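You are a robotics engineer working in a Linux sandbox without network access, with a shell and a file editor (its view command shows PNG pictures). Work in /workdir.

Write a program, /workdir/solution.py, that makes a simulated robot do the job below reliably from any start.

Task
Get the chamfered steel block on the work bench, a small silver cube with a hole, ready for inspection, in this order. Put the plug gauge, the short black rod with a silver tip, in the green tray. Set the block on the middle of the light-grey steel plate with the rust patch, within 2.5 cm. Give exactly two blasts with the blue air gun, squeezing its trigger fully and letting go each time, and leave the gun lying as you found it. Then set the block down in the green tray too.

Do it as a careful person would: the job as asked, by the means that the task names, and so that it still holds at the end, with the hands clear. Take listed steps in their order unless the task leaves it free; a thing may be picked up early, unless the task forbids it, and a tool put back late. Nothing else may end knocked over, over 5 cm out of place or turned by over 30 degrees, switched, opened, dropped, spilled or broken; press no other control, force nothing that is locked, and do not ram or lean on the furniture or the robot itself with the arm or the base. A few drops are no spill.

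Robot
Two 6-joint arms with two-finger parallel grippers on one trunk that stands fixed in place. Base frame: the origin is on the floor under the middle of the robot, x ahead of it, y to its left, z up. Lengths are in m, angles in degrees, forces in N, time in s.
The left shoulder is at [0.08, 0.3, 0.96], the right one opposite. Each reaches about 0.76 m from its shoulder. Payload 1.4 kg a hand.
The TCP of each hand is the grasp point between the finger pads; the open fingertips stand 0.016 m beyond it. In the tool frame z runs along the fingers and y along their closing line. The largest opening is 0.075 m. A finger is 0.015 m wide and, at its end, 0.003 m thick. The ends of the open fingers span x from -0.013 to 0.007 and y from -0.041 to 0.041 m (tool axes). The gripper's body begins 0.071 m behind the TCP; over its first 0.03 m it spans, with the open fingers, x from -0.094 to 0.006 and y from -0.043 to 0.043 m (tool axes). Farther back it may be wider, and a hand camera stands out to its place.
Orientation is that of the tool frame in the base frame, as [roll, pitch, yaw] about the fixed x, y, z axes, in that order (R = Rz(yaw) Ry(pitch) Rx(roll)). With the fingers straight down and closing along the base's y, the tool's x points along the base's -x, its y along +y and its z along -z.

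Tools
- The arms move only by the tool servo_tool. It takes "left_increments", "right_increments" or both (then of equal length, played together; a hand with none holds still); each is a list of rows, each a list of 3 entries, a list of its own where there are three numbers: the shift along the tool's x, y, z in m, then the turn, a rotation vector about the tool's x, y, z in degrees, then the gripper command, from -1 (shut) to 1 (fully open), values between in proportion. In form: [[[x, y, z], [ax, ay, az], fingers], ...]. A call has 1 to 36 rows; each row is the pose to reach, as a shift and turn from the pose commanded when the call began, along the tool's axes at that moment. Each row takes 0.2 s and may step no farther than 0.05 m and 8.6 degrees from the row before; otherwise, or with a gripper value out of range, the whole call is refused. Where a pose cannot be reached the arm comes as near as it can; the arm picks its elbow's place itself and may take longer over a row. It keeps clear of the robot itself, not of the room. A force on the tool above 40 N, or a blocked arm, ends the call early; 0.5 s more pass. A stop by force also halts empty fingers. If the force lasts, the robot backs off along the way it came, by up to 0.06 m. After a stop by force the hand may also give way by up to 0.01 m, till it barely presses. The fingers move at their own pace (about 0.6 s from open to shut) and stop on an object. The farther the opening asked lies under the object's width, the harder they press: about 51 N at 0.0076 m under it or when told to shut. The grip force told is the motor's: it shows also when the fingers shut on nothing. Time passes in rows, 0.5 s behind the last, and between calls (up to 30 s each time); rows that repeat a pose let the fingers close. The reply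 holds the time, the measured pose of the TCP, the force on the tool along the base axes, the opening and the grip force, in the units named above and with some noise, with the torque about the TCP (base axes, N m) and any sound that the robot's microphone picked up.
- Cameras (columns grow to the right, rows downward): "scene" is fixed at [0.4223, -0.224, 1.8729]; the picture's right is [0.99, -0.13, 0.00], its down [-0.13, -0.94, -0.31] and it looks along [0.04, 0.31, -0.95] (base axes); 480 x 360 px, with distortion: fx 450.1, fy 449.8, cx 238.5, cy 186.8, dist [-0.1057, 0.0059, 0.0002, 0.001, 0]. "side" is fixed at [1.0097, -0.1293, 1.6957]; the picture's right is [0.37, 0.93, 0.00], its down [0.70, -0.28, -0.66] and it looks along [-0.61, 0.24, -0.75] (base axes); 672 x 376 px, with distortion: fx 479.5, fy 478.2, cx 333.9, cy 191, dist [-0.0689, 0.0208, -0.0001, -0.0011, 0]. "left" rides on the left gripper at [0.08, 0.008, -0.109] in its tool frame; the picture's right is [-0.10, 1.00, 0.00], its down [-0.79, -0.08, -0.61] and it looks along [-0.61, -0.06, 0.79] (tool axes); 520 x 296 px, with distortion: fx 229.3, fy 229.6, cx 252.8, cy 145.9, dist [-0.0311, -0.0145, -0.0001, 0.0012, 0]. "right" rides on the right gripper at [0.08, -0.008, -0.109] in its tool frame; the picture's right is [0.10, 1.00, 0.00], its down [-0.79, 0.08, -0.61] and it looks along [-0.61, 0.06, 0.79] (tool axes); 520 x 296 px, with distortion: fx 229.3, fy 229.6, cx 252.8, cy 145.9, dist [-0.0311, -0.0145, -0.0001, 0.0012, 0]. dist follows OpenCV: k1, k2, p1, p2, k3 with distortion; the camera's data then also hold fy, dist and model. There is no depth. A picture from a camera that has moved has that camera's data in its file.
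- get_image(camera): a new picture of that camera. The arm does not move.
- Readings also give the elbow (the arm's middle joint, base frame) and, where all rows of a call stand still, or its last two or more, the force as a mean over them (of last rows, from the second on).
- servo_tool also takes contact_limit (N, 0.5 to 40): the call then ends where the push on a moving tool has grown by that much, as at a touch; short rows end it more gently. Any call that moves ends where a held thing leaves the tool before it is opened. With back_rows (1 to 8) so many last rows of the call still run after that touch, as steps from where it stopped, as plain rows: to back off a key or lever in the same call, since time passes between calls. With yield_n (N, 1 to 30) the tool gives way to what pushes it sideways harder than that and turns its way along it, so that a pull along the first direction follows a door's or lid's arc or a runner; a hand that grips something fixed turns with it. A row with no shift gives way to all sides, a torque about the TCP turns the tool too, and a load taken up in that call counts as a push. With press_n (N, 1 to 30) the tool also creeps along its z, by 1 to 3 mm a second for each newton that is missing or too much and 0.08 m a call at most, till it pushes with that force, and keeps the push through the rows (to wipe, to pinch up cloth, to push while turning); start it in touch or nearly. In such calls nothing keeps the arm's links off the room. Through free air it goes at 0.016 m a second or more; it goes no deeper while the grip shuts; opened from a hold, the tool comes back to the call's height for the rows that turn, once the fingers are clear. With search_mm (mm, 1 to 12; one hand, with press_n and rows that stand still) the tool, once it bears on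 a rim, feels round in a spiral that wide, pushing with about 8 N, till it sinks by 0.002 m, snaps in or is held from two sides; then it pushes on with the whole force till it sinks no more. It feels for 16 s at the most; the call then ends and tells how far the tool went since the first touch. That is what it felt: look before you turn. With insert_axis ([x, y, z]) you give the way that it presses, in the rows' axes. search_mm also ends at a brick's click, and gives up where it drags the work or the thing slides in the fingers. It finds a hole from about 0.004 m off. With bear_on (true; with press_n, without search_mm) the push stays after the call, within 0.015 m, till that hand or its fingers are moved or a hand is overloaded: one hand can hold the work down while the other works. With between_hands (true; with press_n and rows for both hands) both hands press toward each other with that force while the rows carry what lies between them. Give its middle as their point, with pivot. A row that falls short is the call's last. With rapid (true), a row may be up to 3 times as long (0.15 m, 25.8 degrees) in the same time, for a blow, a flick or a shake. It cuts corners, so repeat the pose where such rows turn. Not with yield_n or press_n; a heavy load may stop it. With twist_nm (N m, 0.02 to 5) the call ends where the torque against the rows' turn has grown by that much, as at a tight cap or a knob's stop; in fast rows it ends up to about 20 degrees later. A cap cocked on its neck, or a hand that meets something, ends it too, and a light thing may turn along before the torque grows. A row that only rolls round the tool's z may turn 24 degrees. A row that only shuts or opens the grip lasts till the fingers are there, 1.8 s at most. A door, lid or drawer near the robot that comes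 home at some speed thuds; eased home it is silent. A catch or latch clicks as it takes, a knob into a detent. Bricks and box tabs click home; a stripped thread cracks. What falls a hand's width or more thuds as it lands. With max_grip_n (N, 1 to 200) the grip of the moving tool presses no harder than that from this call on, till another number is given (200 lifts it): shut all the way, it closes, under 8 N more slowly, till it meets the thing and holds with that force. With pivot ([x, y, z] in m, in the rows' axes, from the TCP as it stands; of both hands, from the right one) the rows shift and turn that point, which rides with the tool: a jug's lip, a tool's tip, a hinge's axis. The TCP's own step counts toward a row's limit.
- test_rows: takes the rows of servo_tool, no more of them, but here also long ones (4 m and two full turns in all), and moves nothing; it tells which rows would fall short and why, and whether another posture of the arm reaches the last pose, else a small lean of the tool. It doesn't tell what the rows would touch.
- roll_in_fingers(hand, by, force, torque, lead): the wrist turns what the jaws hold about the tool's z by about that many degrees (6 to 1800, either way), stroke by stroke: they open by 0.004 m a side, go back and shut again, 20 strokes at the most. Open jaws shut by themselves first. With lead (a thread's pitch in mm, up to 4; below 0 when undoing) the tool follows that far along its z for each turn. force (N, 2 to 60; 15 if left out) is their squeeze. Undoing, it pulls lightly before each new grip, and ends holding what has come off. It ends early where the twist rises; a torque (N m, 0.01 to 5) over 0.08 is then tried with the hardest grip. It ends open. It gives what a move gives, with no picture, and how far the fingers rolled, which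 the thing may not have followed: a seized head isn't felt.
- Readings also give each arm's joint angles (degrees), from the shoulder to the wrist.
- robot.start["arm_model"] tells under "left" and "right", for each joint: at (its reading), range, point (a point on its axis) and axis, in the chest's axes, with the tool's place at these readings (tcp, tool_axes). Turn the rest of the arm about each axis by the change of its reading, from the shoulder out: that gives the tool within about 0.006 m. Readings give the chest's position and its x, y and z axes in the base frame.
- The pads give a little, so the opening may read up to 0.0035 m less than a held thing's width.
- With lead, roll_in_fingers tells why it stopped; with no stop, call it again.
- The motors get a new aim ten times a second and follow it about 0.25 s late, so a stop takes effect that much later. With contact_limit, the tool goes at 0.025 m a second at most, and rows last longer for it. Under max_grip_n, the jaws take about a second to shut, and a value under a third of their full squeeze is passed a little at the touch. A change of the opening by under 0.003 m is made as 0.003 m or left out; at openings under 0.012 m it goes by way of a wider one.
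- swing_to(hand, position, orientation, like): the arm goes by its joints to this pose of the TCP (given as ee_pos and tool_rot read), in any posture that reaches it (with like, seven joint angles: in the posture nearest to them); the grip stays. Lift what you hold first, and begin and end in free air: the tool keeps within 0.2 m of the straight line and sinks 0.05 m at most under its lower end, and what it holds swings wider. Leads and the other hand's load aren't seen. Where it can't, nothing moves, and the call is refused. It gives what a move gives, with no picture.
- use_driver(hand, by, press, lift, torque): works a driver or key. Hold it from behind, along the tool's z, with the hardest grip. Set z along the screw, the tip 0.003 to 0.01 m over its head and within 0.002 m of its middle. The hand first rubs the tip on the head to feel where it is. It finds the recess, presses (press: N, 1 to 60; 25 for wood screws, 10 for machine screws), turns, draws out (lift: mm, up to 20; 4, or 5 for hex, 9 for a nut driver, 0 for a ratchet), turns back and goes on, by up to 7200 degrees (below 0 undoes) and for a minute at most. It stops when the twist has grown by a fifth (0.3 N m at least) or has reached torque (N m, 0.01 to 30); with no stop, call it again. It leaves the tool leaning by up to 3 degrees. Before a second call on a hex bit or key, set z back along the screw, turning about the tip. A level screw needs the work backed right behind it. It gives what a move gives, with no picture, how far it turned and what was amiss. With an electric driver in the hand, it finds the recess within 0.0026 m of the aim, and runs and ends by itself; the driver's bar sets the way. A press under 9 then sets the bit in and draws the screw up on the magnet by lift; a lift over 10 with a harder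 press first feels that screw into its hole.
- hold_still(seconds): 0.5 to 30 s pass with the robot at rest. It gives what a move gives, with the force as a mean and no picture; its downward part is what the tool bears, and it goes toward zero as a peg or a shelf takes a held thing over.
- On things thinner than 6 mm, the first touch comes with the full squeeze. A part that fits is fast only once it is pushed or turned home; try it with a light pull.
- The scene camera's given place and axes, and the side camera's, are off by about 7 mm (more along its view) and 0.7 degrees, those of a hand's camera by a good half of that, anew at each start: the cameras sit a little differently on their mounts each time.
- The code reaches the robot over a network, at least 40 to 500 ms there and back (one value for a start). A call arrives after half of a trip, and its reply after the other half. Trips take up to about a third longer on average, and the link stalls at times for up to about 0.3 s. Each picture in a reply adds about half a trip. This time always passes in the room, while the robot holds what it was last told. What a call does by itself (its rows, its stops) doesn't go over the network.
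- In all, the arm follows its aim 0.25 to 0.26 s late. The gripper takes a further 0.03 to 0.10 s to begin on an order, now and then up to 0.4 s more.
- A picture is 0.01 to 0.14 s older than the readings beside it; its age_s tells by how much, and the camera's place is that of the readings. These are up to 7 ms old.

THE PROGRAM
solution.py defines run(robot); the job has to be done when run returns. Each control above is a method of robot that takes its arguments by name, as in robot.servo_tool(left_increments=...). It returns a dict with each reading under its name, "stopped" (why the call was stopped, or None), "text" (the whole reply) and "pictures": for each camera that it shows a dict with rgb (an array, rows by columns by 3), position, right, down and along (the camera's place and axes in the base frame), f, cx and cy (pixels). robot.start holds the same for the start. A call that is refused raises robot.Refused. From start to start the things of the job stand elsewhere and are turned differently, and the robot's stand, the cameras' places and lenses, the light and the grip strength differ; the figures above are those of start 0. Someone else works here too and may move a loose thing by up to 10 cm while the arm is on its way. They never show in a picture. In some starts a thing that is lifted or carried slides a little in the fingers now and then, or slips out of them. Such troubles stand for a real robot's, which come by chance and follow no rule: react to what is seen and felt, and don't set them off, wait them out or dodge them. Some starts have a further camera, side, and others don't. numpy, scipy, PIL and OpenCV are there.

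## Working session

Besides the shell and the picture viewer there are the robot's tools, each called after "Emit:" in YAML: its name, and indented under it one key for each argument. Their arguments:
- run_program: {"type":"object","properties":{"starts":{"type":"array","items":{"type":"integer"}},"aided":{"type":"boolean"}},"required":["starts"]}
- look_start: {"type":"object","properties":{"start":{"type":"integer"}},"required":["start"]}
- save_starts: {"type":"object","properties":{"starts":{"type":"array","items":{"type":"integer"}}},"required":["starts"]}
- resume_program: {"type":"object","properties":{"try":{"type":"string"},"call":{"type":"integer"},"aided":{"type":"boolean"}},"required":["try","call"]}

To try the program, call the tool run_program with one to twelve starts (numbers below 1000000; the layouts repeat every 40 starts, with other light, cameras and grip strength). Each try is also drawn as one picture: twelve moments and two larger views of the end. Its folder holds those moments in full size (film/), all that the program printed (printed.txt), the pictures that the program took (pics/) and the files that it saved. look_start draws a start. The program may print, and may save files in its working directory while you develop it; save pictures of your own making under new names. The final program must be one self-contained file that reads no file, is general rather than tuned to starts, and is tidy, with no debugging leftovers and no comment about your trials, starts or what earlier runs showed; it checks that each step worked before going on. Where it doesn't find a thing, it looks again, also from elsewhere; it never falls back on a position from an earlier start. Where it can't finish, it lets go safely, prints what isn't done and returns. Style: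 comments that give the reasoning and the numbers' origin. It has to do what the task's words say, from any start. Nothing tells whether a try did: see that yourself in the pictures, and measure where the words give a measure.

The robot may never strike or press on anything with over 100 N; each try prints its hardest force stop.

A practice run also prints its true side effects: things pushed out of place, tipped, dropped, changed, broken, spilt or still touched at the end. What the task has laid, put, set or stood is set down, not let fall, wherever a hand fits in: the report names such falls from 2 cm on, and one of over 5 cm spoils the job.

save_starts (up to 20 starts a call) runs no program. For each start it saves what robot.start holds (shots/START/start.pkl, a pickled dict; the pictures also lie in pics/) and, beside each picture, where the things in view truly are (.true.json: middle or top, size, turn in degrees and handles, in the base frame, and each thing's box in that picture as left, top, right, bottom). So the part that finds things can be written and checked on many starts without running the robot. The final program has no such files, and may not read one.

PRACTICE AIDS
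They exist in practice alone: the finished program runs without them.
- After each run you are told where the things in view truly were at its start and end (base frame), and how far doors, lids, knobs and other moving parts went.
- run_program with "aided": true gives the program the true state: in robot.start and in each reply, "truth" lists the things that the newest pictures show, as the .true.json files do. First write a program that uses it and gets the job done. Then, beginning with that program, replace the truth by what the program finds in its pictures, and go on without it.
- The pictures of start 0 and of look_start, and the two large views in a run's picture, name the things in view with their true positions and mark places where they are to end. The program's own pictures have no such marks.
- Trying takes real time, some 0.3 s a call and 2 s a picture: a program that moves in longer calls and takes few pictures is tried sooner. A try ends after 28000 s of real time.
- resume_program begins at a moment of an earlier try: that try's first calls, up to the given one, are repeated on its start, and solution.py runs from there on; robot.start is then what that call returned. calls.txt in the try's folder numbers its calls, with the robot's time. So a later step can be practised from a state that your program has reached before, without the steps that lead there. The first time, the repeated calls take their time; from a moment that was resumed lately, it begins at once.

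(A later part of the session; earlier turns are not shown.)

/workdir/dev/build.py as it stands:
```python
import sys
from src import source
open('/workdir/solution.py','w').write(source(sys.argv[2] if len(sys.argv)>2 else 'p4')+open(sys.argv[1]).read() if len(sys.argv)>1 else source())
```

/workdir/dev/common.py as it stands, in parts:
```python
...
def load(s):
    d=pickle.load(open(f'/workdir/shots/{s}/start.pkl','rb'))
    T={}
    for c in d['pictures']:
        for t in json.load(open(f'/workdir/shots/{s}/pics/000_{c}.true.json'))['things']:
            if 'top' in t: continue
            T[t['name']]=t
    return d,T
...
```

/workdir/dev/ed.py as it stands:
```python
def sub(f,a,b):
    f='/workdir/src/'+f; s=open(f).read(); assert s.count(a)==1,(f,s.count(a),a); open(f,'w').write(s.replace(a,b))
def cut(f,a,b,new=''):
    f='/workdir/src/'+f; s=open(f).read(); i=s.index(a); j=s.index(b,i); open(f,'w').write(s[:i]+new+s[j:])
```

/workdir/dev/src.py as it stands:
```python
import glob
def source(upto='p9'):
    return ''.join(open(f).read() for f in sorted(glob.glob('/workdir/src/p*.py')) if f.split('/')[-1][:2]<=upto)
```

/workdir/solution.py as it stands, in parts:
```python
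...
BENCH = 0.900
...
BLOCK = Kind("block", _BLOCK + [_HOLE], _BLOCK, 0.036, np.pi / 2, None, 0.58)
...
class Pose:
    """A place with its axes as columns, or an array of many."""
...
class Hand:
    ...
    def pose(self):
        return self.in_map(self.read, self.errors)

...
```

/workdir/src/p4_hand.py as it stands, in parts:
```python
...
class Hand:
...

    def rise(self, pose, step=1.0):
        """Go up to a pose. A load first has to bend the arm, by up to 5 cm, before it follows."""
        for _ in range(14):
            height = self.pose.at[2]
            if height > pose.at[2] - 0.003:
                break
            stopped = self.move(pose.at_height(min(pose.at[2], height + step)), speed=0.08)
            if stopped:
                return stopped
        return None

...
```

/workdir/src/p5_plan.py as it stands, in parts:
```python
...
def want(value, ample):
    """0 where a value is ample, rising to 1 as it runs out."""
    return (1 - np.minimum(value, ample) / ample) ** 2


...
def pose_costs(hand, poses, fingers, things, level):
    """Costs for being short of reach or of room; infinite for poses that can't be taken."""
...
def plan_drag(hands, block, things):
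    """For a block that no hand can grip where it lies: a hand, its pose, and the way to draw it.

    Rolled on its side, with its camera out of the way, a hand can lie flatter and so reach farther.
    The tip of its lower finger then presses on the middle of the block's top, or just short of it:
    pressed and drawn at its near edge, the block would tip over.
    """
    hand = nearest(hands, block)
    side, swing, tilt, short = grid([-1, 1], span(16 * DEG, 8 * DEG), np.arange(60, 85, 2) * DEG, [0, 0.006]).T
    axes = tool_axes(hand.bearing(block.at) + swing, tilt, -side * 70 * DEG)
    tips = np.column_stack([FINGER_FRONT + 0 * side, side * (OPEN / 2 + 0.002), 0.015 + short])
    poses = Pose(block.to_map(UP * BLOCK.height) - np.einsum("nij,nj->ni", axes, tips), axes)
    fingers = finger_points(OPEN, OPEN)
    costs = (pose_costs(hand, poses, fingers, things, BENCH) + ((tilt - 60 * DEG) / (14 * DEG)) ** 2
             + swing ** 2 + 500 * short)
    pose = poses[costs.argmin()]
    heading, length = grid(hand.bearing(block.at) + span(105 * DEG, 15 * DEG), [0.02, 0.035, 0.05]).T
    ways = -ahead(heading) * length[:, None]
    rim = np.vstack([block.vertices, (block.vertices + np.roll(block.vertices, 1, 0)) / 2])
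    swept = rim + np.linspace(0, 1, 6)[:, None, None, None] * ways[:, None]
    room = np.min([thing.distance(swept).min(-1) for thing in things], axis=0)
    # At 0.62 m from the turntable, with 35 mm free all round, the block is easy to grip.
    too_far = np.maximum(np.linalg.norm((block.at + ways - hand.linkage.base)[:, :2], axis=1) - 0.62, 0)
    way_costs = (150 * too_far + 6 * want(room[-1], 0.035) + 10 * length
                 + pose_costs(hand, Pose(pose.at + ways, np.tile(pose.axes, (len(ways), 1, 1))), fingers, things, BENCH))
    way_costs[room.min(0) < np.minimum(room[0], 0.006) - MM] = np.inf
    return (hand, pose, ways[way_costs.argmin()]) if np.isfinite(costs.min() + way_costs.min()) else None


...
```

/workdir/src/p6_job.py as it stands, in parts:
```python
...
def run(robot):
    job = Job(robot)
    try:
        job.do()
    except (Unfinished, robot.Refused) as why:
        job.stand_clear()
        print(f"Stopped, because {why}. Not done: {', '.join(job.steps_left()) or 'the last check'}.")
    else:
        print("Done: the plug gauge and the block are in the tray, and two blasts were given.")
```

Emit:
run_program:
  starts: [0,13,2,26,31,21]
  aided: true

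```text
start 0: the program ran to its end; ended at 275 s after 157 calls; force stops 0; side effects: block done tipped; block done was dropped, not set down; chamfered steel block was let fall 8 cm into its place; picture: runs/038_start0/film.png
truly, at the start (base frame, m): plug gauge middle [0.51, 0.0, 0.925], turned 180.0 degrees; green tray middle [0.56, 0.175, 0.914], turned -180.0 degrees; chamfered steel block middle [0.614, -0.118, 0.918], turned -118.0 degrees; steel plate middle [0.51, 0.0, 0.908], turned -90.0 degrees; blue air gun trigger middle [0.536, -0.18, 0.91], turned to -0.0 degrees (shut 0.0, open 14.0); green tray top [0.56, 0.175, 0.902], turned 179.0 degrees; air blow gun middle [0.503, -0.195, 0.911], turned -4.0 degrees; scrap tin middle [0.49, 0.48, 0.93], turned -180.0 degrees; steel slug middle [0.49, 0.499, 0.908], turned -180.0 degrees; wire brush middle [0.58, 0.66, 0.92], turned -100.0 degrees; vice jaw middle [0.738, 0.36, 0.943], slid to 0.0 (shut -0.03, open 0.052)
truly, at the end (base frame, m): plug gauge middle [0.605, 0.133, 0.912], turned 172.0 degrees; green tray middle [0.56, 0.175, 0.914], turned -180.0 degrees; chamfered steel block middle [0.552, 0.044, 0.937], turned -108.0 degrees; steel plate middle [0.51, 0.0, 0.908], turned -90.0 degrees; blue air gun trigger middle [0.536, -0.18, 0.91], turned to -0.0 degrees (shut 0.0, open 14.0); green tray top [0.56, 0.175, 0.902], turned 179.0 degrees; scrap tin middle [0.49, 0.48, 0.93], turned -180.0 degrees; steel slug middle [0.49, 0.461, 0.908], turned 180.0 degrees; steel slug middle [0.49, 0.499, 0.908], turned -180.0 degrees; steel slug middle [0.509, 0.48, 0.908], turned 180.0 degrees; air blow gun middle [0.503, -0.195, 0.911], turned -4.0 degrees; wire brush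 middle [0.58, 0.66, 0.92], turned -100.0 degrees; vice jaw middle [0.738, 0.36, 0.943], slid to 0.0 (shut -0.03, open 0.052)
truly, parts that move: blue air gun trigger turns from 0 (shut) to 14 (open) degrees: -0 at the start, -0 to -0 on the way, -0 at the end; vice jaw slides from -30 (shut) to 52 (open) mm: 0 at the start, 0 to 0 on the way, 0 at the end; vice crank turns from 0 (shut) to 360 (open) degrees: 0 at the start, 0 to 0 on the way, 0 at the end
Looking again: practice drop
Stopped, because the block is nowhere to be seen. Not done: lost.

start 13: the program ran to its end; ended at 246 s after 156 calls; force stops 0; side effects: block done tipped; picture: runs/038_start13/film.png
truly, at the start (base frame, m): plug gauge middle [0.51, 0.0, 0.925], turned 180.0 degrees; green tray middle [0.554, 0.2, 0.914], turned -180.0 degrees; chamfered steel block middle [0.611, -0.121, 0.918], turned -59.0 degrees; steel plate middle [0.51, 0.0, 0.908], turned -90.0 degrees; blue air gun trigger middle [0.536, -0.18, 0.91], turned to -0.0 degrees (shut 0.0, open 14.0); green tray top [0.554, 0.2, 0.902], turned 179.0 degrees; air blow gun middle [0.503, -0.195, 0.911], turned -4.0 degrees; scrap tin middle [0.49, 0.48, 0.93], turned -180.0 degrees; wire brush middle [0.58, 0.66, 0.92], turned -100.0 degrees; vice jaw middle [0.738, 0.36, 0.943], slid to 0.0 (shut -0.03, open 0.052)
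truly, at the end (base frame, m): plug gauge middle [0.601, 0.156, 0.912], turned 176.0 degrees; green tray middle [0.554, 0.2, 0.914], turned -180.0 degrees; chamfered steel block middle [0.474, 0.074, 0.927], turned 7.0 degrees; steel plate middle [0.51, 0.0, 0.908], turned -90.0 degrees; blue air gun trigger middle [0.536, -0.18, 0.91], turned to -0.0 degrees (shut 0.0, open 14.0); green tray top [0.554, 0.2, 0.902], turned 179.0 degrees; scrap tin middle [0.49, 0.48, 0.93], turned -180.0 degrees; steel slug middle [0.49, 0.499, 0.908], turned -180.0 degrees; steel slug middle [0.509, 0.48, 0.908], turned 180.0 degrees; air blow gun middle [0.503, -0.195, 0.911], turned -4.0 degrees; wire brush middle [0.58, 0.66, 0.92], turned -100.0 degrees; vice jaw middle [0.738, 0.36, 0.943], slid to 0.0 (shut -0.03, open 0.052)
truly, parts that move: blue air gun trigger turns from 0 (shut) to 14 (open) degrees: -0 at the start, -0 to -0 on the way, -0 at the end; vice jaw slides from -30 (shut) to 52 (open) mm: 0 at the start, 0 to 0 on the way, 0 at the end; vice crank turns from 0 (shut) to 360 (open) degrees: 0 at the start, 0 to 0 on the way, 0 at the end
Looking again: practice drop
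Stopped, because the block is nowhere to be seen. Not done: lost.

start 2: the program ran to its end; ended at 552 s after 374 calls; force stops 0; side effects: block done tipped; picture: runs/038_start2/film.png
truly, at the start (base frame, m): plug gauge middle [0.56, 0.0, 0.925], turned 180.0 degrees; green tray middle [0.647, 0.18, 0.914], turned 174.0 degrees; chamfered steel block middle [0.524, -0.105, 0.918], turned -21.0 degrees; steel plate middle [0.56, 0.0, 0.908], turned -90.0 degrees; blue air gun trigger middle [0.586, -0.18, 0.91], turned to -0.0 degrees (shut 0.0, open 14.0); green tray top [0.647, 0.18, 0.902], turned 172.0 degrees; steel slug middle [0.521, 0.48, 0.908], turned 180.0 degrees; air blow gun middle [0.553, -0.195, 0.911], turned -4.0 degrees; scrap tin middle [0.54, 0.48, 0.93], turned -180.0 degrees; steel slug middle [0.559, 0.48, 0.908], turned 180.0 degrees; steel slug middle [0.54, 0.499, 0.908], turned -180.0 degrees; vice jaw middle [0.788, 0.36, 0.943], slid to 0.0 (shut -0.03, open 0.052); wire brush middle [0.63, 0.66, 0.92], turned -100.0 degrees
truly, at the end (base frame, m): plug gauge middle [0.648, 0.138, 0.912], turned 164.0 degrees; green tray middle [0.647, 0.18, 0.914], turned 173.0 degrees; chamfered steel block middle [0.571, 0.149, 0.925], turned -67.0 degrees; steel plate middle [0.56, 0.0, 0.908], turned -90.0 degrees; blue air gun trigger middle [0.586, -0.18, 0.91], turned to -0.0 degrees (shut 0.0, open 14.0); green tray top [0.647, 0.18, 0.902], turned 172.0 degrees; steel slug middle [0.521, 0.48, 0.908], turned 180.0 degrees; scrap tin middle [0.54, 0.48, 0.93], turned -180.0 degrees; steel slug middle [0.54, 0.499, 0.908], turned -180.0 degrees; steel slug middle [0.559, 0.48, 0.908], turned 180.0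 degrees; air blow gun middle [0.553, -0.195, 0.911], turned -4.0 degrees; wire brush middle [0.63, 0.66, 0.92], turned -100.0 degrees
truly, parts that move: blue air gun trigger turns from 0 (shut) to 14 (open) degrees: -0 at the start, -0 to -0 on the way, -0 at the end; vice jaw slides from -30 (shut) to 52 (open) mm: 0 at the start, 0 to 0 on the way, 0 at the end; vice crank turns from 0 (shut) to 360 (open) degrees: 0 at the start, 0 to 0 on the way, 0 at the end
Looking again: practice drop
Looking again: the block isn't where it was
Looking again: the block isn't where it was
Looking again: practice drop
Done: the plug gauge and the block are in the tray, and two blasts were given.

start 26: the program ran to its end; ended at 419 s after 300 calls; force stops 0; side effects: block done tipped; picture: runs/038_start26/film.png
truly, at the start (base frame, m): plug gauge middle [0.51, -0.05, 0.925], turned 180.0 degrees; green tray middle [0.551, 0.146, 0.914], turned 1.0 degrees; chamfered steel block middle [0.671, -0.196, 0.918], turned 120.0 degrees; steel plate middle [0.51, -0.05, 0.908], turned -90.0 degrees; blue air gun trigger middle [0.547, -0.245, 0.91], turned to -0.0 degrees (shut 0.0, open 14.0); green tray top [0.551, 0.146, 0.902], turned 0.0 degrees; steel slug middle [0.471, 0.43, 0.908], turned 180.0 degrees; steel slug middle [0.49, 0.411, 0.908], turned 180.0 degrees; scrap tin middle [0.49, 0.43, 0.93], turned -180.0 degrees; steel slug middle [0.49, 0.449, 0.908], turned -180.0 degrees; steel slug middle [0.509, 0.43, 0.908], turned 180.0 degrees; air blow gun middle [0.511, -0.243, 0.911], turned -30.0 degrees; wire brush middle [0.58, 0.61, 0.92], turned -100.0 degrees; vice jaw middle [0.738, 0.31, 0.943], slid to 0.0 (shut -0.03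, open 0.052)
truly, at the end (base frame, m): plug gauge middle [0.598, 0.101, 0.912], turned 169.0 degrees; green tray middle [0.551, 0.146, 0.914], turned 1.0 degrees; chamfered steel block middle [0.504, 0.102, 0.922], turned -114.0 degrees; steel plate middle [0.51, -0.05, 0.908], turned -90.0 degrees; blue air gun trigger middle [0.547, -0.245, 0.91], turned to -0.0 degrees (shut 0.0, open 14.0); green tray top [0.551, 0.146, 0.902], turned 0.0 degrees; steel slug middle [0.471, 0.43, 0.908], turned 180.0 degrees; scrap tin middle [0.49, 0.43, 0.93], turned -180.0 degrees; steel slug middle [0.49, 0.411, 0.908], turned 180.0 degrees; steel slug middle [0.49, 0.449, 0.908], turned -180.0 degrees; steel slug middle [0.509, 0.43, 0.908], turned 180.0 degrees; air blow gun middle [0.511, -0.243, 0.911], turned -30.0 degrees; wire brush middle [0.58, 0.61, 0.92], turned -100.0 degrees; vice jaw middle [0.738, 0.31, 0.943], slid to 0.0 (shut -0.03, open 0.052)
truly, parts that move: blue air gun trigger turns from 0 (shut) to 14 (open) degrees: -0 at the start, -0 to -0 on the way, -0 at the end; vice jaw slides from -30 (shut) to 52 (open) mm: 0 at the start, 0 to 0 on the way, 0 at the end; vice crank turns from 0 (shut) to 360 (open) degrees: 0 at the start, 0 to 0 on the way, 0 at the end
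Looking again: practice drop
Looking again: the block isn't where it was
Looking again: practice drop
Done: the plug gauge and the block are in the tray, and two blasts were given.

start 31: the program ran to its end; ended at 653 s after 384 calls; force stops 0; side effects: block done tipped; picture: runs/038_start31/film.png
truly, at the start (base frame, m): plug gauge middle [0.61, 0.0, 0.925], turned 180.0 degrees; green tray middle [0.636, 0.19, 0.914], turned 177.0 degrees; chamfered steel block middle [0.651, -0.123, 0.918], turned 166.0 degrees; steel plate middle [0.61, 0.0, 0.908], turned -90.0 degrees; blue air gun trigger middle [0.636, -0.18, 0.91], turned to -0.0 degrees (shut 0.0, open 14.0); green tray top [0.636, 0.19, 0.902], turned 176.0 degrees; steel slug middle [0.571, 0.48, 0.908], turned 180.0 degrees; scrap tin middle [0.59, 0.48, 0.93], turned -180.0 degrees; air blow gun middle [0.603, -0.195, 0.911], turned -4.0 degrees; steel slug middle [0.59, 0.499, 0.908], turned -180.0 degrees; wire brush middle [0.68, 0.66, 0.92], turned -100.0 degrees; vice jaw middle [0.838, 0.36, 0.943], slid to 0.0 (shut -0.03, open 0.052)
truly, at the end (base frame, m): plug gauge middle [0.639, 0.152, 0.912], turned 173.0 degrees; green tray middle [0.636, 0.191, 0.914], turned 177.0 degrees; chamfered steel block middle [0.603, 0.069, 0.929], turned 87.0 degrees; steel plate middle [0.61, -0.001, 0.908], turned -90.0 degrees; blue air gun trigger middle [0.636, -0.18, 0.91], turned to -0.0 degrees (shut 0.0, open 14.0); green tray top [0.636, 0.191, 0.902], turned 176.0 degrees; steel slug middle [0.571, 0.48, 0.908], turned 180.0 degrees; scrap tin middle [0.59, 0.48, 0.93], turned -180.0 degrees; steel slug middle [0.59, 0.499, 0.908], turned -180.0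 degrees; air blow gun middle [0.603, -0.195, 0.911], turned -4.0 degrees; wire brush middle [0.68, 0.66, 0.92], turned -100.0 degrees
truly, parts that move: blue air gun trigger turns from 0 (shut) to 14 (open) degrees: -0 at the start, -0 to -0 on the way, -0 at the end; vice jaw slides from -30 (shut) to 52 (open) mm: 0 at the start, 0 to 0 on the way, 0 at the end; vice crank turns from 0 (shut) to 360 (open) degrees: 0 at the start, 0 to 0 on the way, 0 at the end
Looking again: the block isn't where it was
Looking again: practice drop
Looking again: practice drop
Stopped, because the block is nowhere to be seen. Not done: lost.

start 21: the program ran to its end; ended at 709 s after 446 calls; force stops 0; side effects: block done tipped; picture: runs/038_start21/film.png
truly, at the start (base frame, m): plug gauge middle [0.56, 0.0, 0.925], turned 180.0 degrees; green tray middle [0.621, 0.182, 0.914], turned -178.0 degrees; chamfered steel block middle [0.708, -0.04, 0.918], turned 165.0 degrees; steel plate middle [0.56, 0.0, 0.908], turned -90.0 degrees; blue air gun trigger middle [0.586, -0.18, 0.91], turned to -0.0 degrees (shut 0.0, open 14.0); green tray top [0.621, 0.182, 0.902], turned -179.0 degrees; steel slug middle [0.521, 0.48, 0.908], turned 180.0 degrees; air blow gun middle [0.553, -0.195, 0.911], turned -4.0 degrees; scrap tin middle [0.54, 0.48, 0.93], turned -180.0 degrees; steel slug middle [0.559, 0.48, 0.908], turned 180.0 degrees; steel slug middle [0.54, 0.499, 0.908], turned -180.0 degrees; wire brush middle [0.63, 0.66, 0.92], turned -100.0 degrees; vice jaw middle [0.788, 0.36, 0.943], slid to 0.0 (shut -0.03, open 0.052)
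truly, at the end (base frame, m): plug gauge middle [0.658, 0.157, 0.912], turned 158.0 degrees; green tray middle [0.621, 0.182, 0.914], turned -178.0 degrees; chamfered steel block middle [0.573, 0.146, 0.925], turned 61.0 degrees; steel plate middle [0.56, 0.0, 0.908], turned -90.0 degrees; blue air gun trigger middle [0.586, -0.18, 0.91], turned to -0.0 degrees (shut 0.0, open 14.0); green tray top [0.621, 0.182, 0.902], turned -179.0 degrees; steel slug middle [0.521, 0.48, 0.908], turned 180.0 degrees; scrap tin middle [0.54, 0.48, 0.93], turned -180.0 degrees; steel slug middle [0.54, 0.499, 0.908], turned -180.0 degrees; steel slug middle [0.559, 0.48, 0.908], turned 180.0 degrees; air blow gun middle [0.553, -0.195, 0.911], turned -4.0 degrees; wire brush middle [0.63, 0.66, 0.92], turned -100.0 degrees
truly, parts that move: blue air gun trigger turns from 0 (shut) to 14 (open) degrees: -0 at the start, -0 to -0 on the way, -0 at the end; vice jaw slides from -30 (shut) to 52 (open) mm: 0 at the start, 0 to 0 on the way, 0 at the end; vice crank turns from 0 (shut) to 360 (open) degrees: 0 at the start, 0 to 0 on the way, 0 at the end
Looking again: stopped in row 2 (right hand): the held thing left the tool; the commanded pose is now the measured one
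Looking again: practice drop
Looking again: practice drop
Looking again: the block isn't where it was
Done: the plug gauge and the block are in the tray, and two blasts were given.
```

```bash
cd /workdir/dev; for d in ../runs/038*; do echo $d; grep -E "^(DROP|TRUTH| FIND|!!)" $d/log.txt | sed -E "s/.*'centre': (\[[^]]*\]).*'tilt': ([0-9]+).*/T\2/; s/ FIND block None/-/; s/ FIND block block \[[^]]*\]/F/; s/ FIND (tray|plate).*//" | cut -c1-60| uniq | tr '\n' ' '; echo; done; python3 t_side.py 038 | cut -c1-150; python3 - <<'EOF'
import pickle
d=pickle.load(open('/workdir/shots/0/start.pkl','rb')); print(d['arm_model']['left']['range'])
EOF
```

```text
../runs/038_start0
T0  T0  T0 DROP 1 inside 2 yaw -26 !! put practice drop T90 -  T90 -  !! survey the block is nowhere to be seen 
../runs/038_start13
T0  T0  T0 DROP 1 inside -0 yaw -23 !! put practice drop T60 -  T60 -  !! survey the block is nowhere to be seen 
../runs/038_start2
T0  T0  T0 DROP 1 inside -10 yaw -22 !! put practice drop T23 -  !! put the block isn't where it was T23 -   T0 !! put the block isn't where it was T0  T0 DROP 2 inside -10 yaw -17 !! put practice drop T63 -  T63 F 59 s0.52 lean24 gap 58 -   T90 -  T90 F 22 s0.46 gap 7 
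../runs/038_start21
T0  T0 F 72 s0.89 gap 0 F 71 s0.59 gap 2 !! put stopped in row 2 (right hand): the held thing left th T0  T0 DROP 1 inside -6 yaw -18 !! put practice drop T23  T0  T0 DROP 2 inside -0 yaw -13 !! put practice drop T62 T61 -  T61 F -6 s0.53 lean39 gap 80 !! put the block isn't where it was T61 -  T61 F -3 s0.54 lean39 gap 1  T90 -  T90 F 7 s0.45 gap 12 
../runs/038_start26
T0  T0  T0 DROP 1 inside -13 yaw -33 !! put practice drop T54 F 2 s0.73 lean39 gap 1 -   T90 F 66 s0.60 gap 3  T90 !! put the block isn't where it was T90 DROP 2 inside -7 yaw -32 !! put practice drop T151 F 95 s0.66 lean27 gap 3  T180 
../runs/038_start31
T0  T0 !! put the block isn't where it was T0 F 67 s0.91 gap 1  T0 F 145 s0.87 gap 1 DROP 1 inside -6 yaw -21 !! put practice drop T57 -  T57 F -2 s0.43 lean24 gap 69  T90 -  T90 F 79 s0.40 gap 24 -   T90 -  F 56 s0.60 gap 17 -  DROP 2 inside -5 yaw -16 !! put practice drop T89 -  T89 -  !! survey the block is nowhere to be seen 
8_start0 04 tilt 90 z937 found None | s0.35 p0.85 e6 y-16 l14 ; s0.39 p0.50 e505 y-26 l0 ; s0.30 p0.73 e30 y9 l0
8_start0 05 tilt 90 z937 found None | s0.32 p0.86 e536 y-36 l0 ; s0.31 p0.73 e30 y9 l0 ; s0.25 p0.94 e316 y20 l0
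8_start0 06 tilt 90 z937 found None | s0.34 p0.88 e530 y-18 l0 ; s0.35 p0.84 e499 y-23 l0 ; s0.31 p0.72 e30 y9 l0
_start13 04 tilt 60 z927 found None | s0.52 p0.93 e3 y-0 l0 ; s0.34 p0.74 e30 y-2 l0 ; s0.34 p0.73 e33 y3 l20
_start13 05 tilt 60 z927 found None | s0.35 p0.75 e6 y19 l36 ; s0.34 p0.73 e30 y-0 l0 ; s0.31 p0.79 e27 y8 l0
_start13 06 tilt 60 z927 found None | s0.34 p0.81 e3 y9 l35 ; s0.34 p0.73 e30 y-2 l0 ; s0.35 p0.53 e687 y25 l0
8_start2 04 tilt 23 z941 found s0.71 p0.88 e4 y-3 l0 | s0.71 p0.88 e4 y-3 l0 ; s0.32 p0.72 e451 y4 l0 ; s0.32 p0.64 e41 y29 l0
8_start2 05 tilt 23 z941 found s0.67 p0.88 e5 y-2 l0 | s0.67 p0.89 e4 y-2 l0 ; s0.36 p0.77 e468 y32 l0 ; s0.40 p0.54 e675 y-16 l0
8_start2 09 tilt 63 z932 found None | s0.53 p0.92 e3 y-9 l24 ; s0.30 p0.91 e6 y-39 l33 ; s0.35 p0.48 e701 y-8 l0
8_start2 10 tilt 63 z932 found None | s0.52 p0.90 e3 y-8 l28 ; s0.29 p0.88 e458 y-2 l0 ; s0.29 p0.78 e164 y18 l0
8_start2 11 tilt 63 z932 found None | s0.53 p0.91 e3 y-9 l26 ; s0.39 p0.47 e473 y-10 l0 ; s0.31 p0.70 e446 y7 l0
8_start2 12 tilt 90 z925 found None | s0.48 p0.98 e3 y-1 l0 ; s0.34 p0.81 e30 y-39 l0 ; s0.29 p0.88 e27 y32 l0
8_start2 13 tilt 90 z925 found None | s0.34 p0.88 e28 y31 l0 ; s0.31 p0.91 e375 y-42 l0 ; s0.32 p0.89 e361 y-10 l0
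8_start2 14 tilt 90 z925 found None | s0.31 p0.85 e362 y-27 l0 ; s0.38 p0.57 e398 y26 l0 ; s0.31 p0.81 e30 y-29 l0
_start21 06 tilt 23 z941 found s0.74 p0.91 e2 y-0 l19 | s0.74 p0.91 e2 y-0 l19 ; s0.38 p0.72 e448 y-6 l0 ; s0.38 p0.71 e469 y-20 l0
_start21 09 tilt 62 z933 found None | s0.33 p0.92 e2 y-5 l35 ; s0.36 p0.65 e465 y-32 l0 ; s0.35 p0.57 e535 y9 l0
_start21 10 tilt 61 z933 found None | s0.41 p0.93 e8 y-7 l19 ; s0.41 p0.90 e3 y-2 l35 ; s0.42 p0.02 e253 y-0 l39
_start21 11 tilt 61 z932 found None | s0.39 p0.92 e2 y-1 l35 ; s0.44 p0.68 e492 y6 l0 ; s0.37 p0.71 e528 y9 l0
_start21 12 tilt 61 z932 found None | s0.50 p0.90 e1 y-2 l39 ; s0.41 p0.89 e1 y-2 l35 ; s0.40 p0.02 e242 y2 l39
_start21 13 tilt 61 z932 found None | s0.52 p0.90 e3 y-6 l39 ; s0.37 p0.91 e4 y-5 l35 ; s0.40 p0.02 e243 y2 l39
_start21 14 tilt 61 z932 found None | s0.43 p0.92 e2 y-2 l35 ; s0.38 p0.63 e541 y2 l0 ; s0.40 p0.48 e522 y31 l0
_start21 15 tilt 90 z925 found None | s0.43 p0.74 e429 y37 l0 ; s0.39 p0.74 e464 y-33 l0 ; s0.34 p0.81 e400 y-8 l0
_start21 16 tilt 90 z925 found None | s0.48 p0.93 e1 y35 l0 ; s0.28 p0.67 e31 y6 l0 ; s0.43 p0.02 e183 y29 l39
_start21 17 tilt 90 z925 found None | s0.45 p0.95 e2 y36 l0 ; s0.30 p0.70 e27 y-18 l0 ; s0.30 p0.64 e450 y38 l0
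_start26 04 tilt 54 z928 found s0.63 p0.85 e0 y-0 l39 | s0.63 p0.85 e0 y-0 l39 ; s0.60 p0.79 e6 y2 l24 ; s0.42 p0.00 e312 y-2 l0
_start26 05 tilt 90 z925 found s0.79 p0.94 e2 y-2 l0 | s0.79 p0.94 e2 y-2 l0 ; s0.36 p0.69 e407 y-23 l0 ; s0.36 p0.61 e32 y23 l0
_start26 06 tilt 90 z937 found s0.75 p0.93 e1 y-2 l0 | s0.75 p0.93 e1 y-2 l0 ; s0.47 p0.68 e599 y-40 l0 ; s0.42 p0.64 e569 y8 l0
_start26 07 tilt 90 z937 found s0.74 p0.94 e1 y-4 l0 | s0.74 p0.94 e1 y-4 l0 ; s0.45 p0.50 e27 y38 l0 ; s0.41 p0.53 e564 y15 l0
_start26 08 tilt 151 z926 found s0.69 p0.83 e0 y1 l31 | s0.69 p0.83 e0 y1 l31 ; s0.67 p0.75 e11 y4 l0 ; s0.46 p0.58 e543 y7 l0
_start26 09 tilt 180 z922 found s0.90 p0.95 e1 y0 l0 | s0.90 p0.95 e1 y0 l0 ; s0.49 p0.72 e461 y42 l0 ; s0.32 p0.65 e408 y-7 l0
_start31 05 tilt 57 z928 found None | s0.43 p0.90 e1 y1 l24 ; s0.38 p0.80 e568 y-19 l0 ; s0.34 p0.62 e516 y-9 l0
_start31 06 tilt 57 z928 found None | s0.44 p0.90 e1 y1 l24 ; s0.28 p1.00 e257 y-37 l0 ; s0.38 p0.28 e44 y-2 l14
_start31 07 tilt 57 z928 found None | s0.43 p0.89 e1 y-0 l24 ; s0.45 p0.74 e619 y25 l0 ; s0.28 p0.80 e558 y-17 l0
_start31 08 tilt 90 z925 found None | s0.40 p0.92 e2 y-3 l0 ; s0.37 p0.76 e28 y-2 l0 ; s0.31 p0.42 e757 y-12 l0
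_start31 09 tilt 90 z925 found None | s0.39 p0.91 e2 y-3 l0 ; s0.35 p0.76 e28 y-2 l0 ; s0.28 p0.99 e363 y-38 l0
_start31 10 tilt 90 z925 found None | s0.40 p0.92 e2 y-3 l0 ; s0.36 p0.84 e475 y-12 l0 ; s0.36 p0.76 e28 y-2 l0
_start31 11 tilt 90 z937 found None | s0.39 p0.85 e632 y0 l0 ; s0.40 p0.65 e20 y18 l0 ; s0.33 p0.73 e29 y22 l0
_start31 12 tilt 90 z937 found None | s0.39 p0.67 e20 y18 l0 ; s0.28 p1.00 e267 y-24 l0 ; s0.32 p0.73 e29 y22 l0
_start31 13 tilt 89 z929 found None | s0.37 p0.79 e9 y0 l39 ; s0.39 p0.62 e26 y10 l0 ; s0.34 p0.52 e591 y-0 l0
_start31 14 tilt 89 z929 found None | s0.37 p0.77 e10 y-2 l40 ; s0.40 p0.58 e29 y4 l0 ; s0.27 p0.99 e263 y44 l0
_start31 15 tilt 89 z929 found None | s0.37 p0.87 e561 y-13 l0 ; s0.40 p0.57 e29 y3 l0 ; s0.33 p0.79 e571 y-44 l0
[[-148.0, 173.0], [-88.0, 118.0], [0.0, 0.0], [2.0, 175.0], [-88.0, 88.0], [2.0, 178.0], [-118.0, 118.0]]
```

View /workdir/dev/o.png

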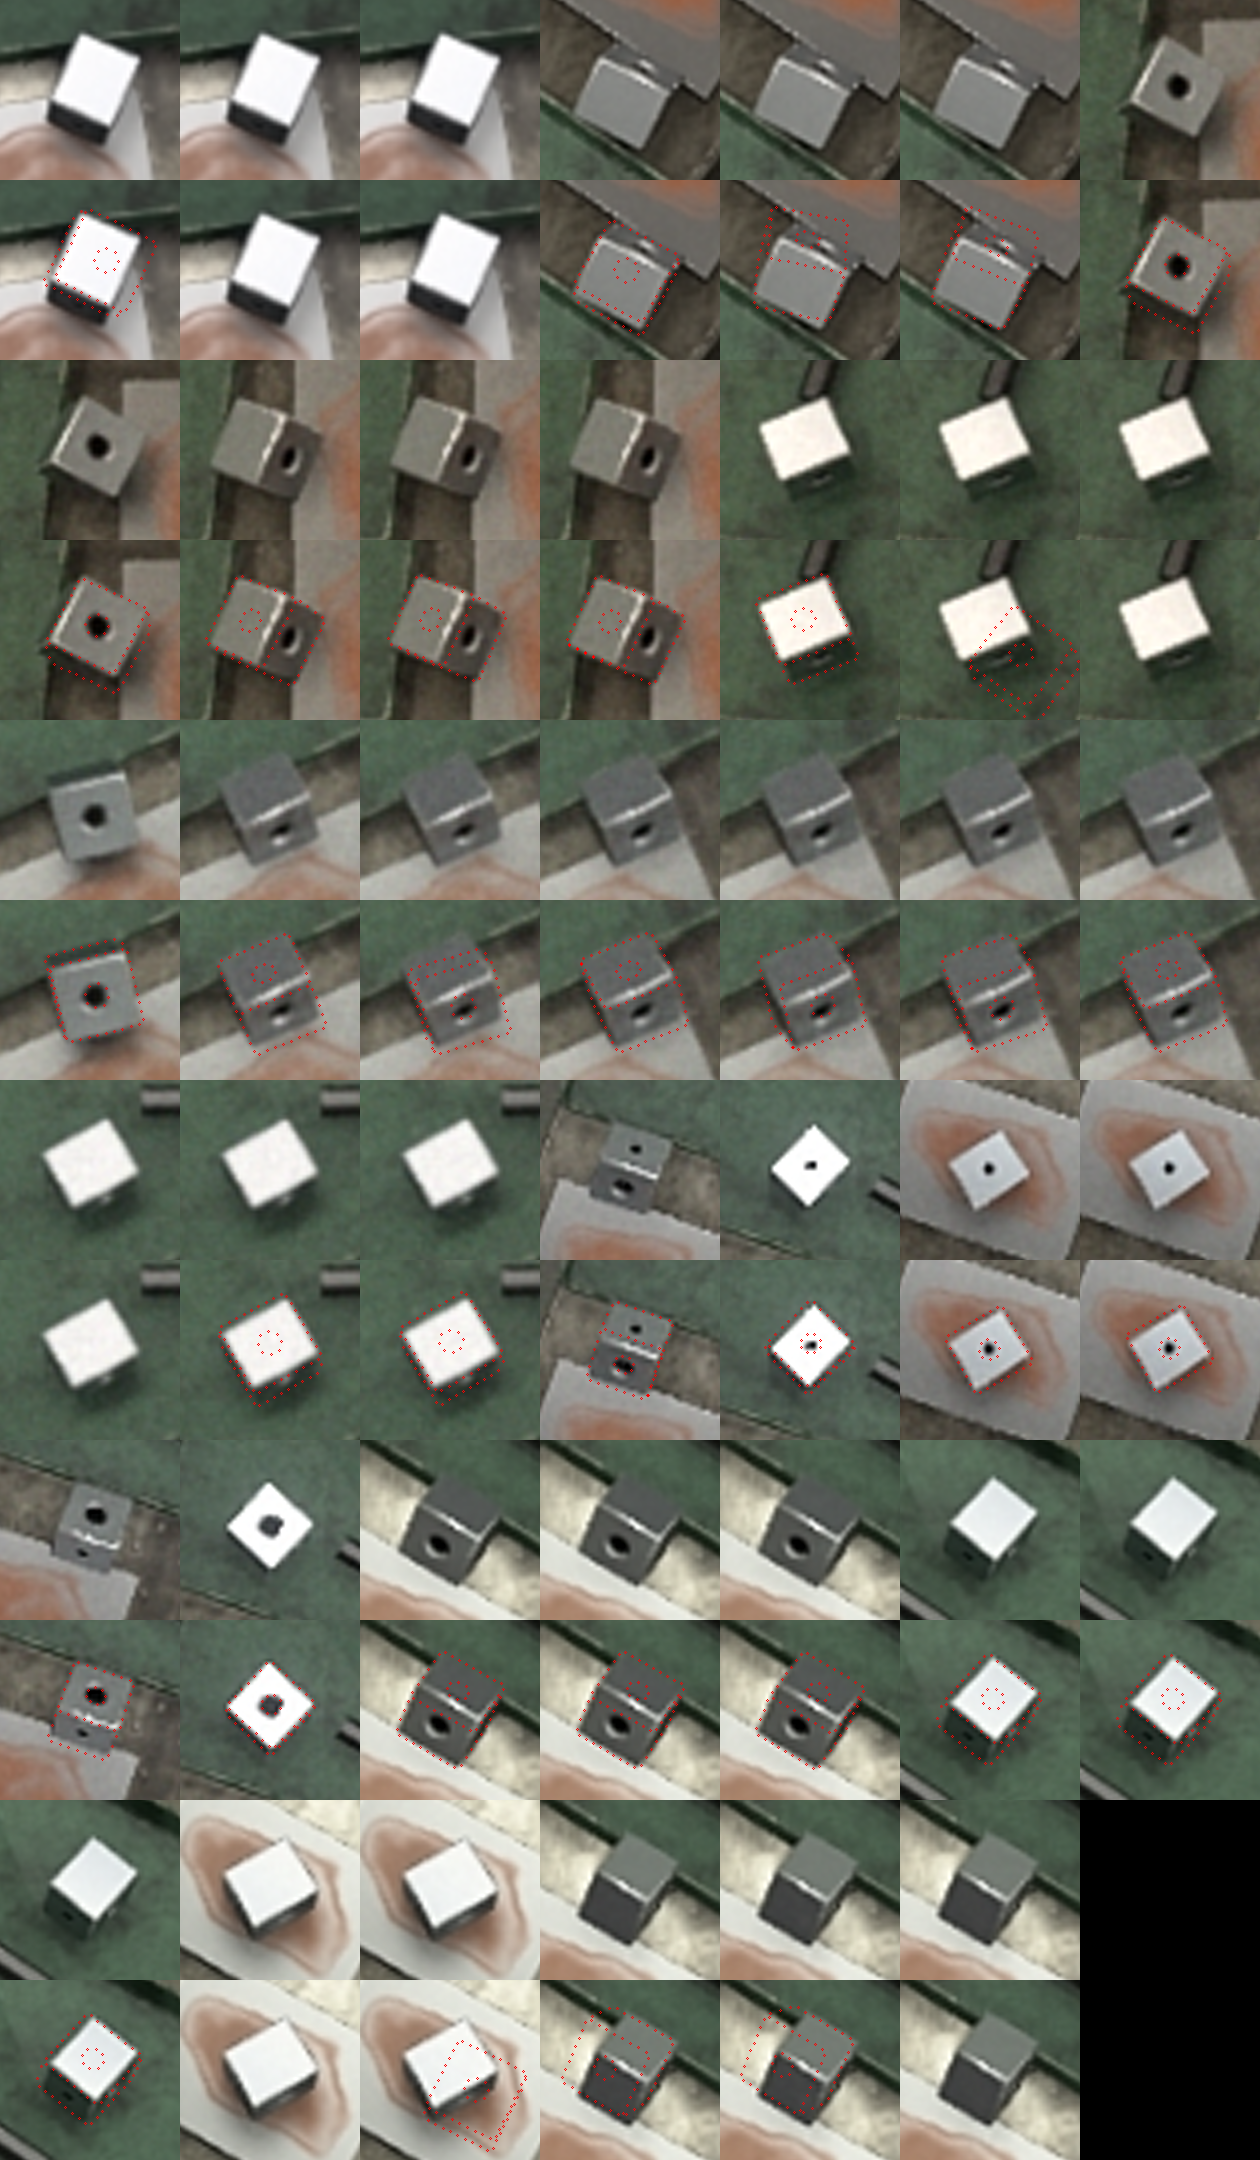

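```bash
cd /workdir/dev; cat > /tmp/e3.py <<'EOF'
from ed import *
sub('p4_hand.py','def rise(self, pose, step=1.0):','def rise(self, pose, step=np.inf):')
sub('p6_job.py','''        print("Done: the plug gauge and the block are in the tray, and two blasts were given.")
''','''        print("Done: the plug gauge and the block are in the tray, and two blasts were given.")
        if job.things[BLOCK].score < BLOCK.least:
            print("Not done: the block shows no hole on top, so it may have fallen over, and wasn't stood up again.")
''')
EOF
PYTHONPATH=. python3 /tmp/e3.py; python3 build.py; awk 'length>120{print FILENAME": "FNR": "length}' ../solution.py; python3 -m pyflakes ../solution.py 2>&1 | head; python3 - <<'EOF'
import ast,re,collections
s=open('/workdir/solution.py').read(); t=ast.parse(s)
names=collections.Counter(re.findall(r'[A-Za-z_]\w*',s))
for n in ast.walk(t):
    if isinstance(n,(ast.FunctionDef,ast.ClassDef)) and names[n.name]<2: print('unused',n.name)
    if isinstance(n,ast.Name) and isinstance(n.ctx,ast.Store) and names[n.id]<2: print('unused var',n.id)
    if isinstance(n,ast.FunctionDef):
        used={m.id for m in ast.walk(n) if isinstance(m,ast.Name) and isinstance(m.ctx,ast.Load)}
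        for a in n.args.args:
            if a.arg not in used and a.arg!='self': print('unused arg',n.name,a.arg)
        for m in ast.walk(n):
            if isinstance(m,ast.Name) and isinstance(m.ctx,ast.Store) and m.id not in used and m.id!='_': print('unused local',n.name,m.id)
print(len(s.splitlines()))
print([ (i+1,l.strip()) for i,l in enumerate(s.splitlines()) if re.search(r'trial|\bruns?\b|start \d|earlier|practice|truth|debug',l)])
EOF
```

```text
../solution.py: 1128: 121
python3.13: No module named pyflakes
unused run
unused __getitem__
1503
[(908, '"""0 where a value is ample, rising to 1 as it runs out."""'), (1493, 'def run(robot):')]
```

```bash
cd /workdir/dev; cat > /tmp/e4.py <<'EOF'
from ed import *
sub('p5_plan.py','''    way_costs = (150 * too_far + 6 * want(room[-1], 0.035) + 10 * length
                 + pose_costs(hand, Pose(pose.at + ways, np.tile(pose.axes, (len(ways), 1, 1))), fingers, things, BENCH))
''','''    ends = Pose(pose.at + ways, np.tile(pose.axes, (len(ways), 1, 1)))
    way_costs = 150 * too_far + 6 * want(room[-1], 0.035) + 10 * length + pose_costs(hand, ends, fingers, things, BENCH)
''')
EOF
PYTHONPATH=. python3 /tmp/e4.py; python3 build.py; awk 'length>120{print FILENAME": "FNR": "length}' ../solution.py; python3 build.py log.py p9
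```

```text
(no output)
```

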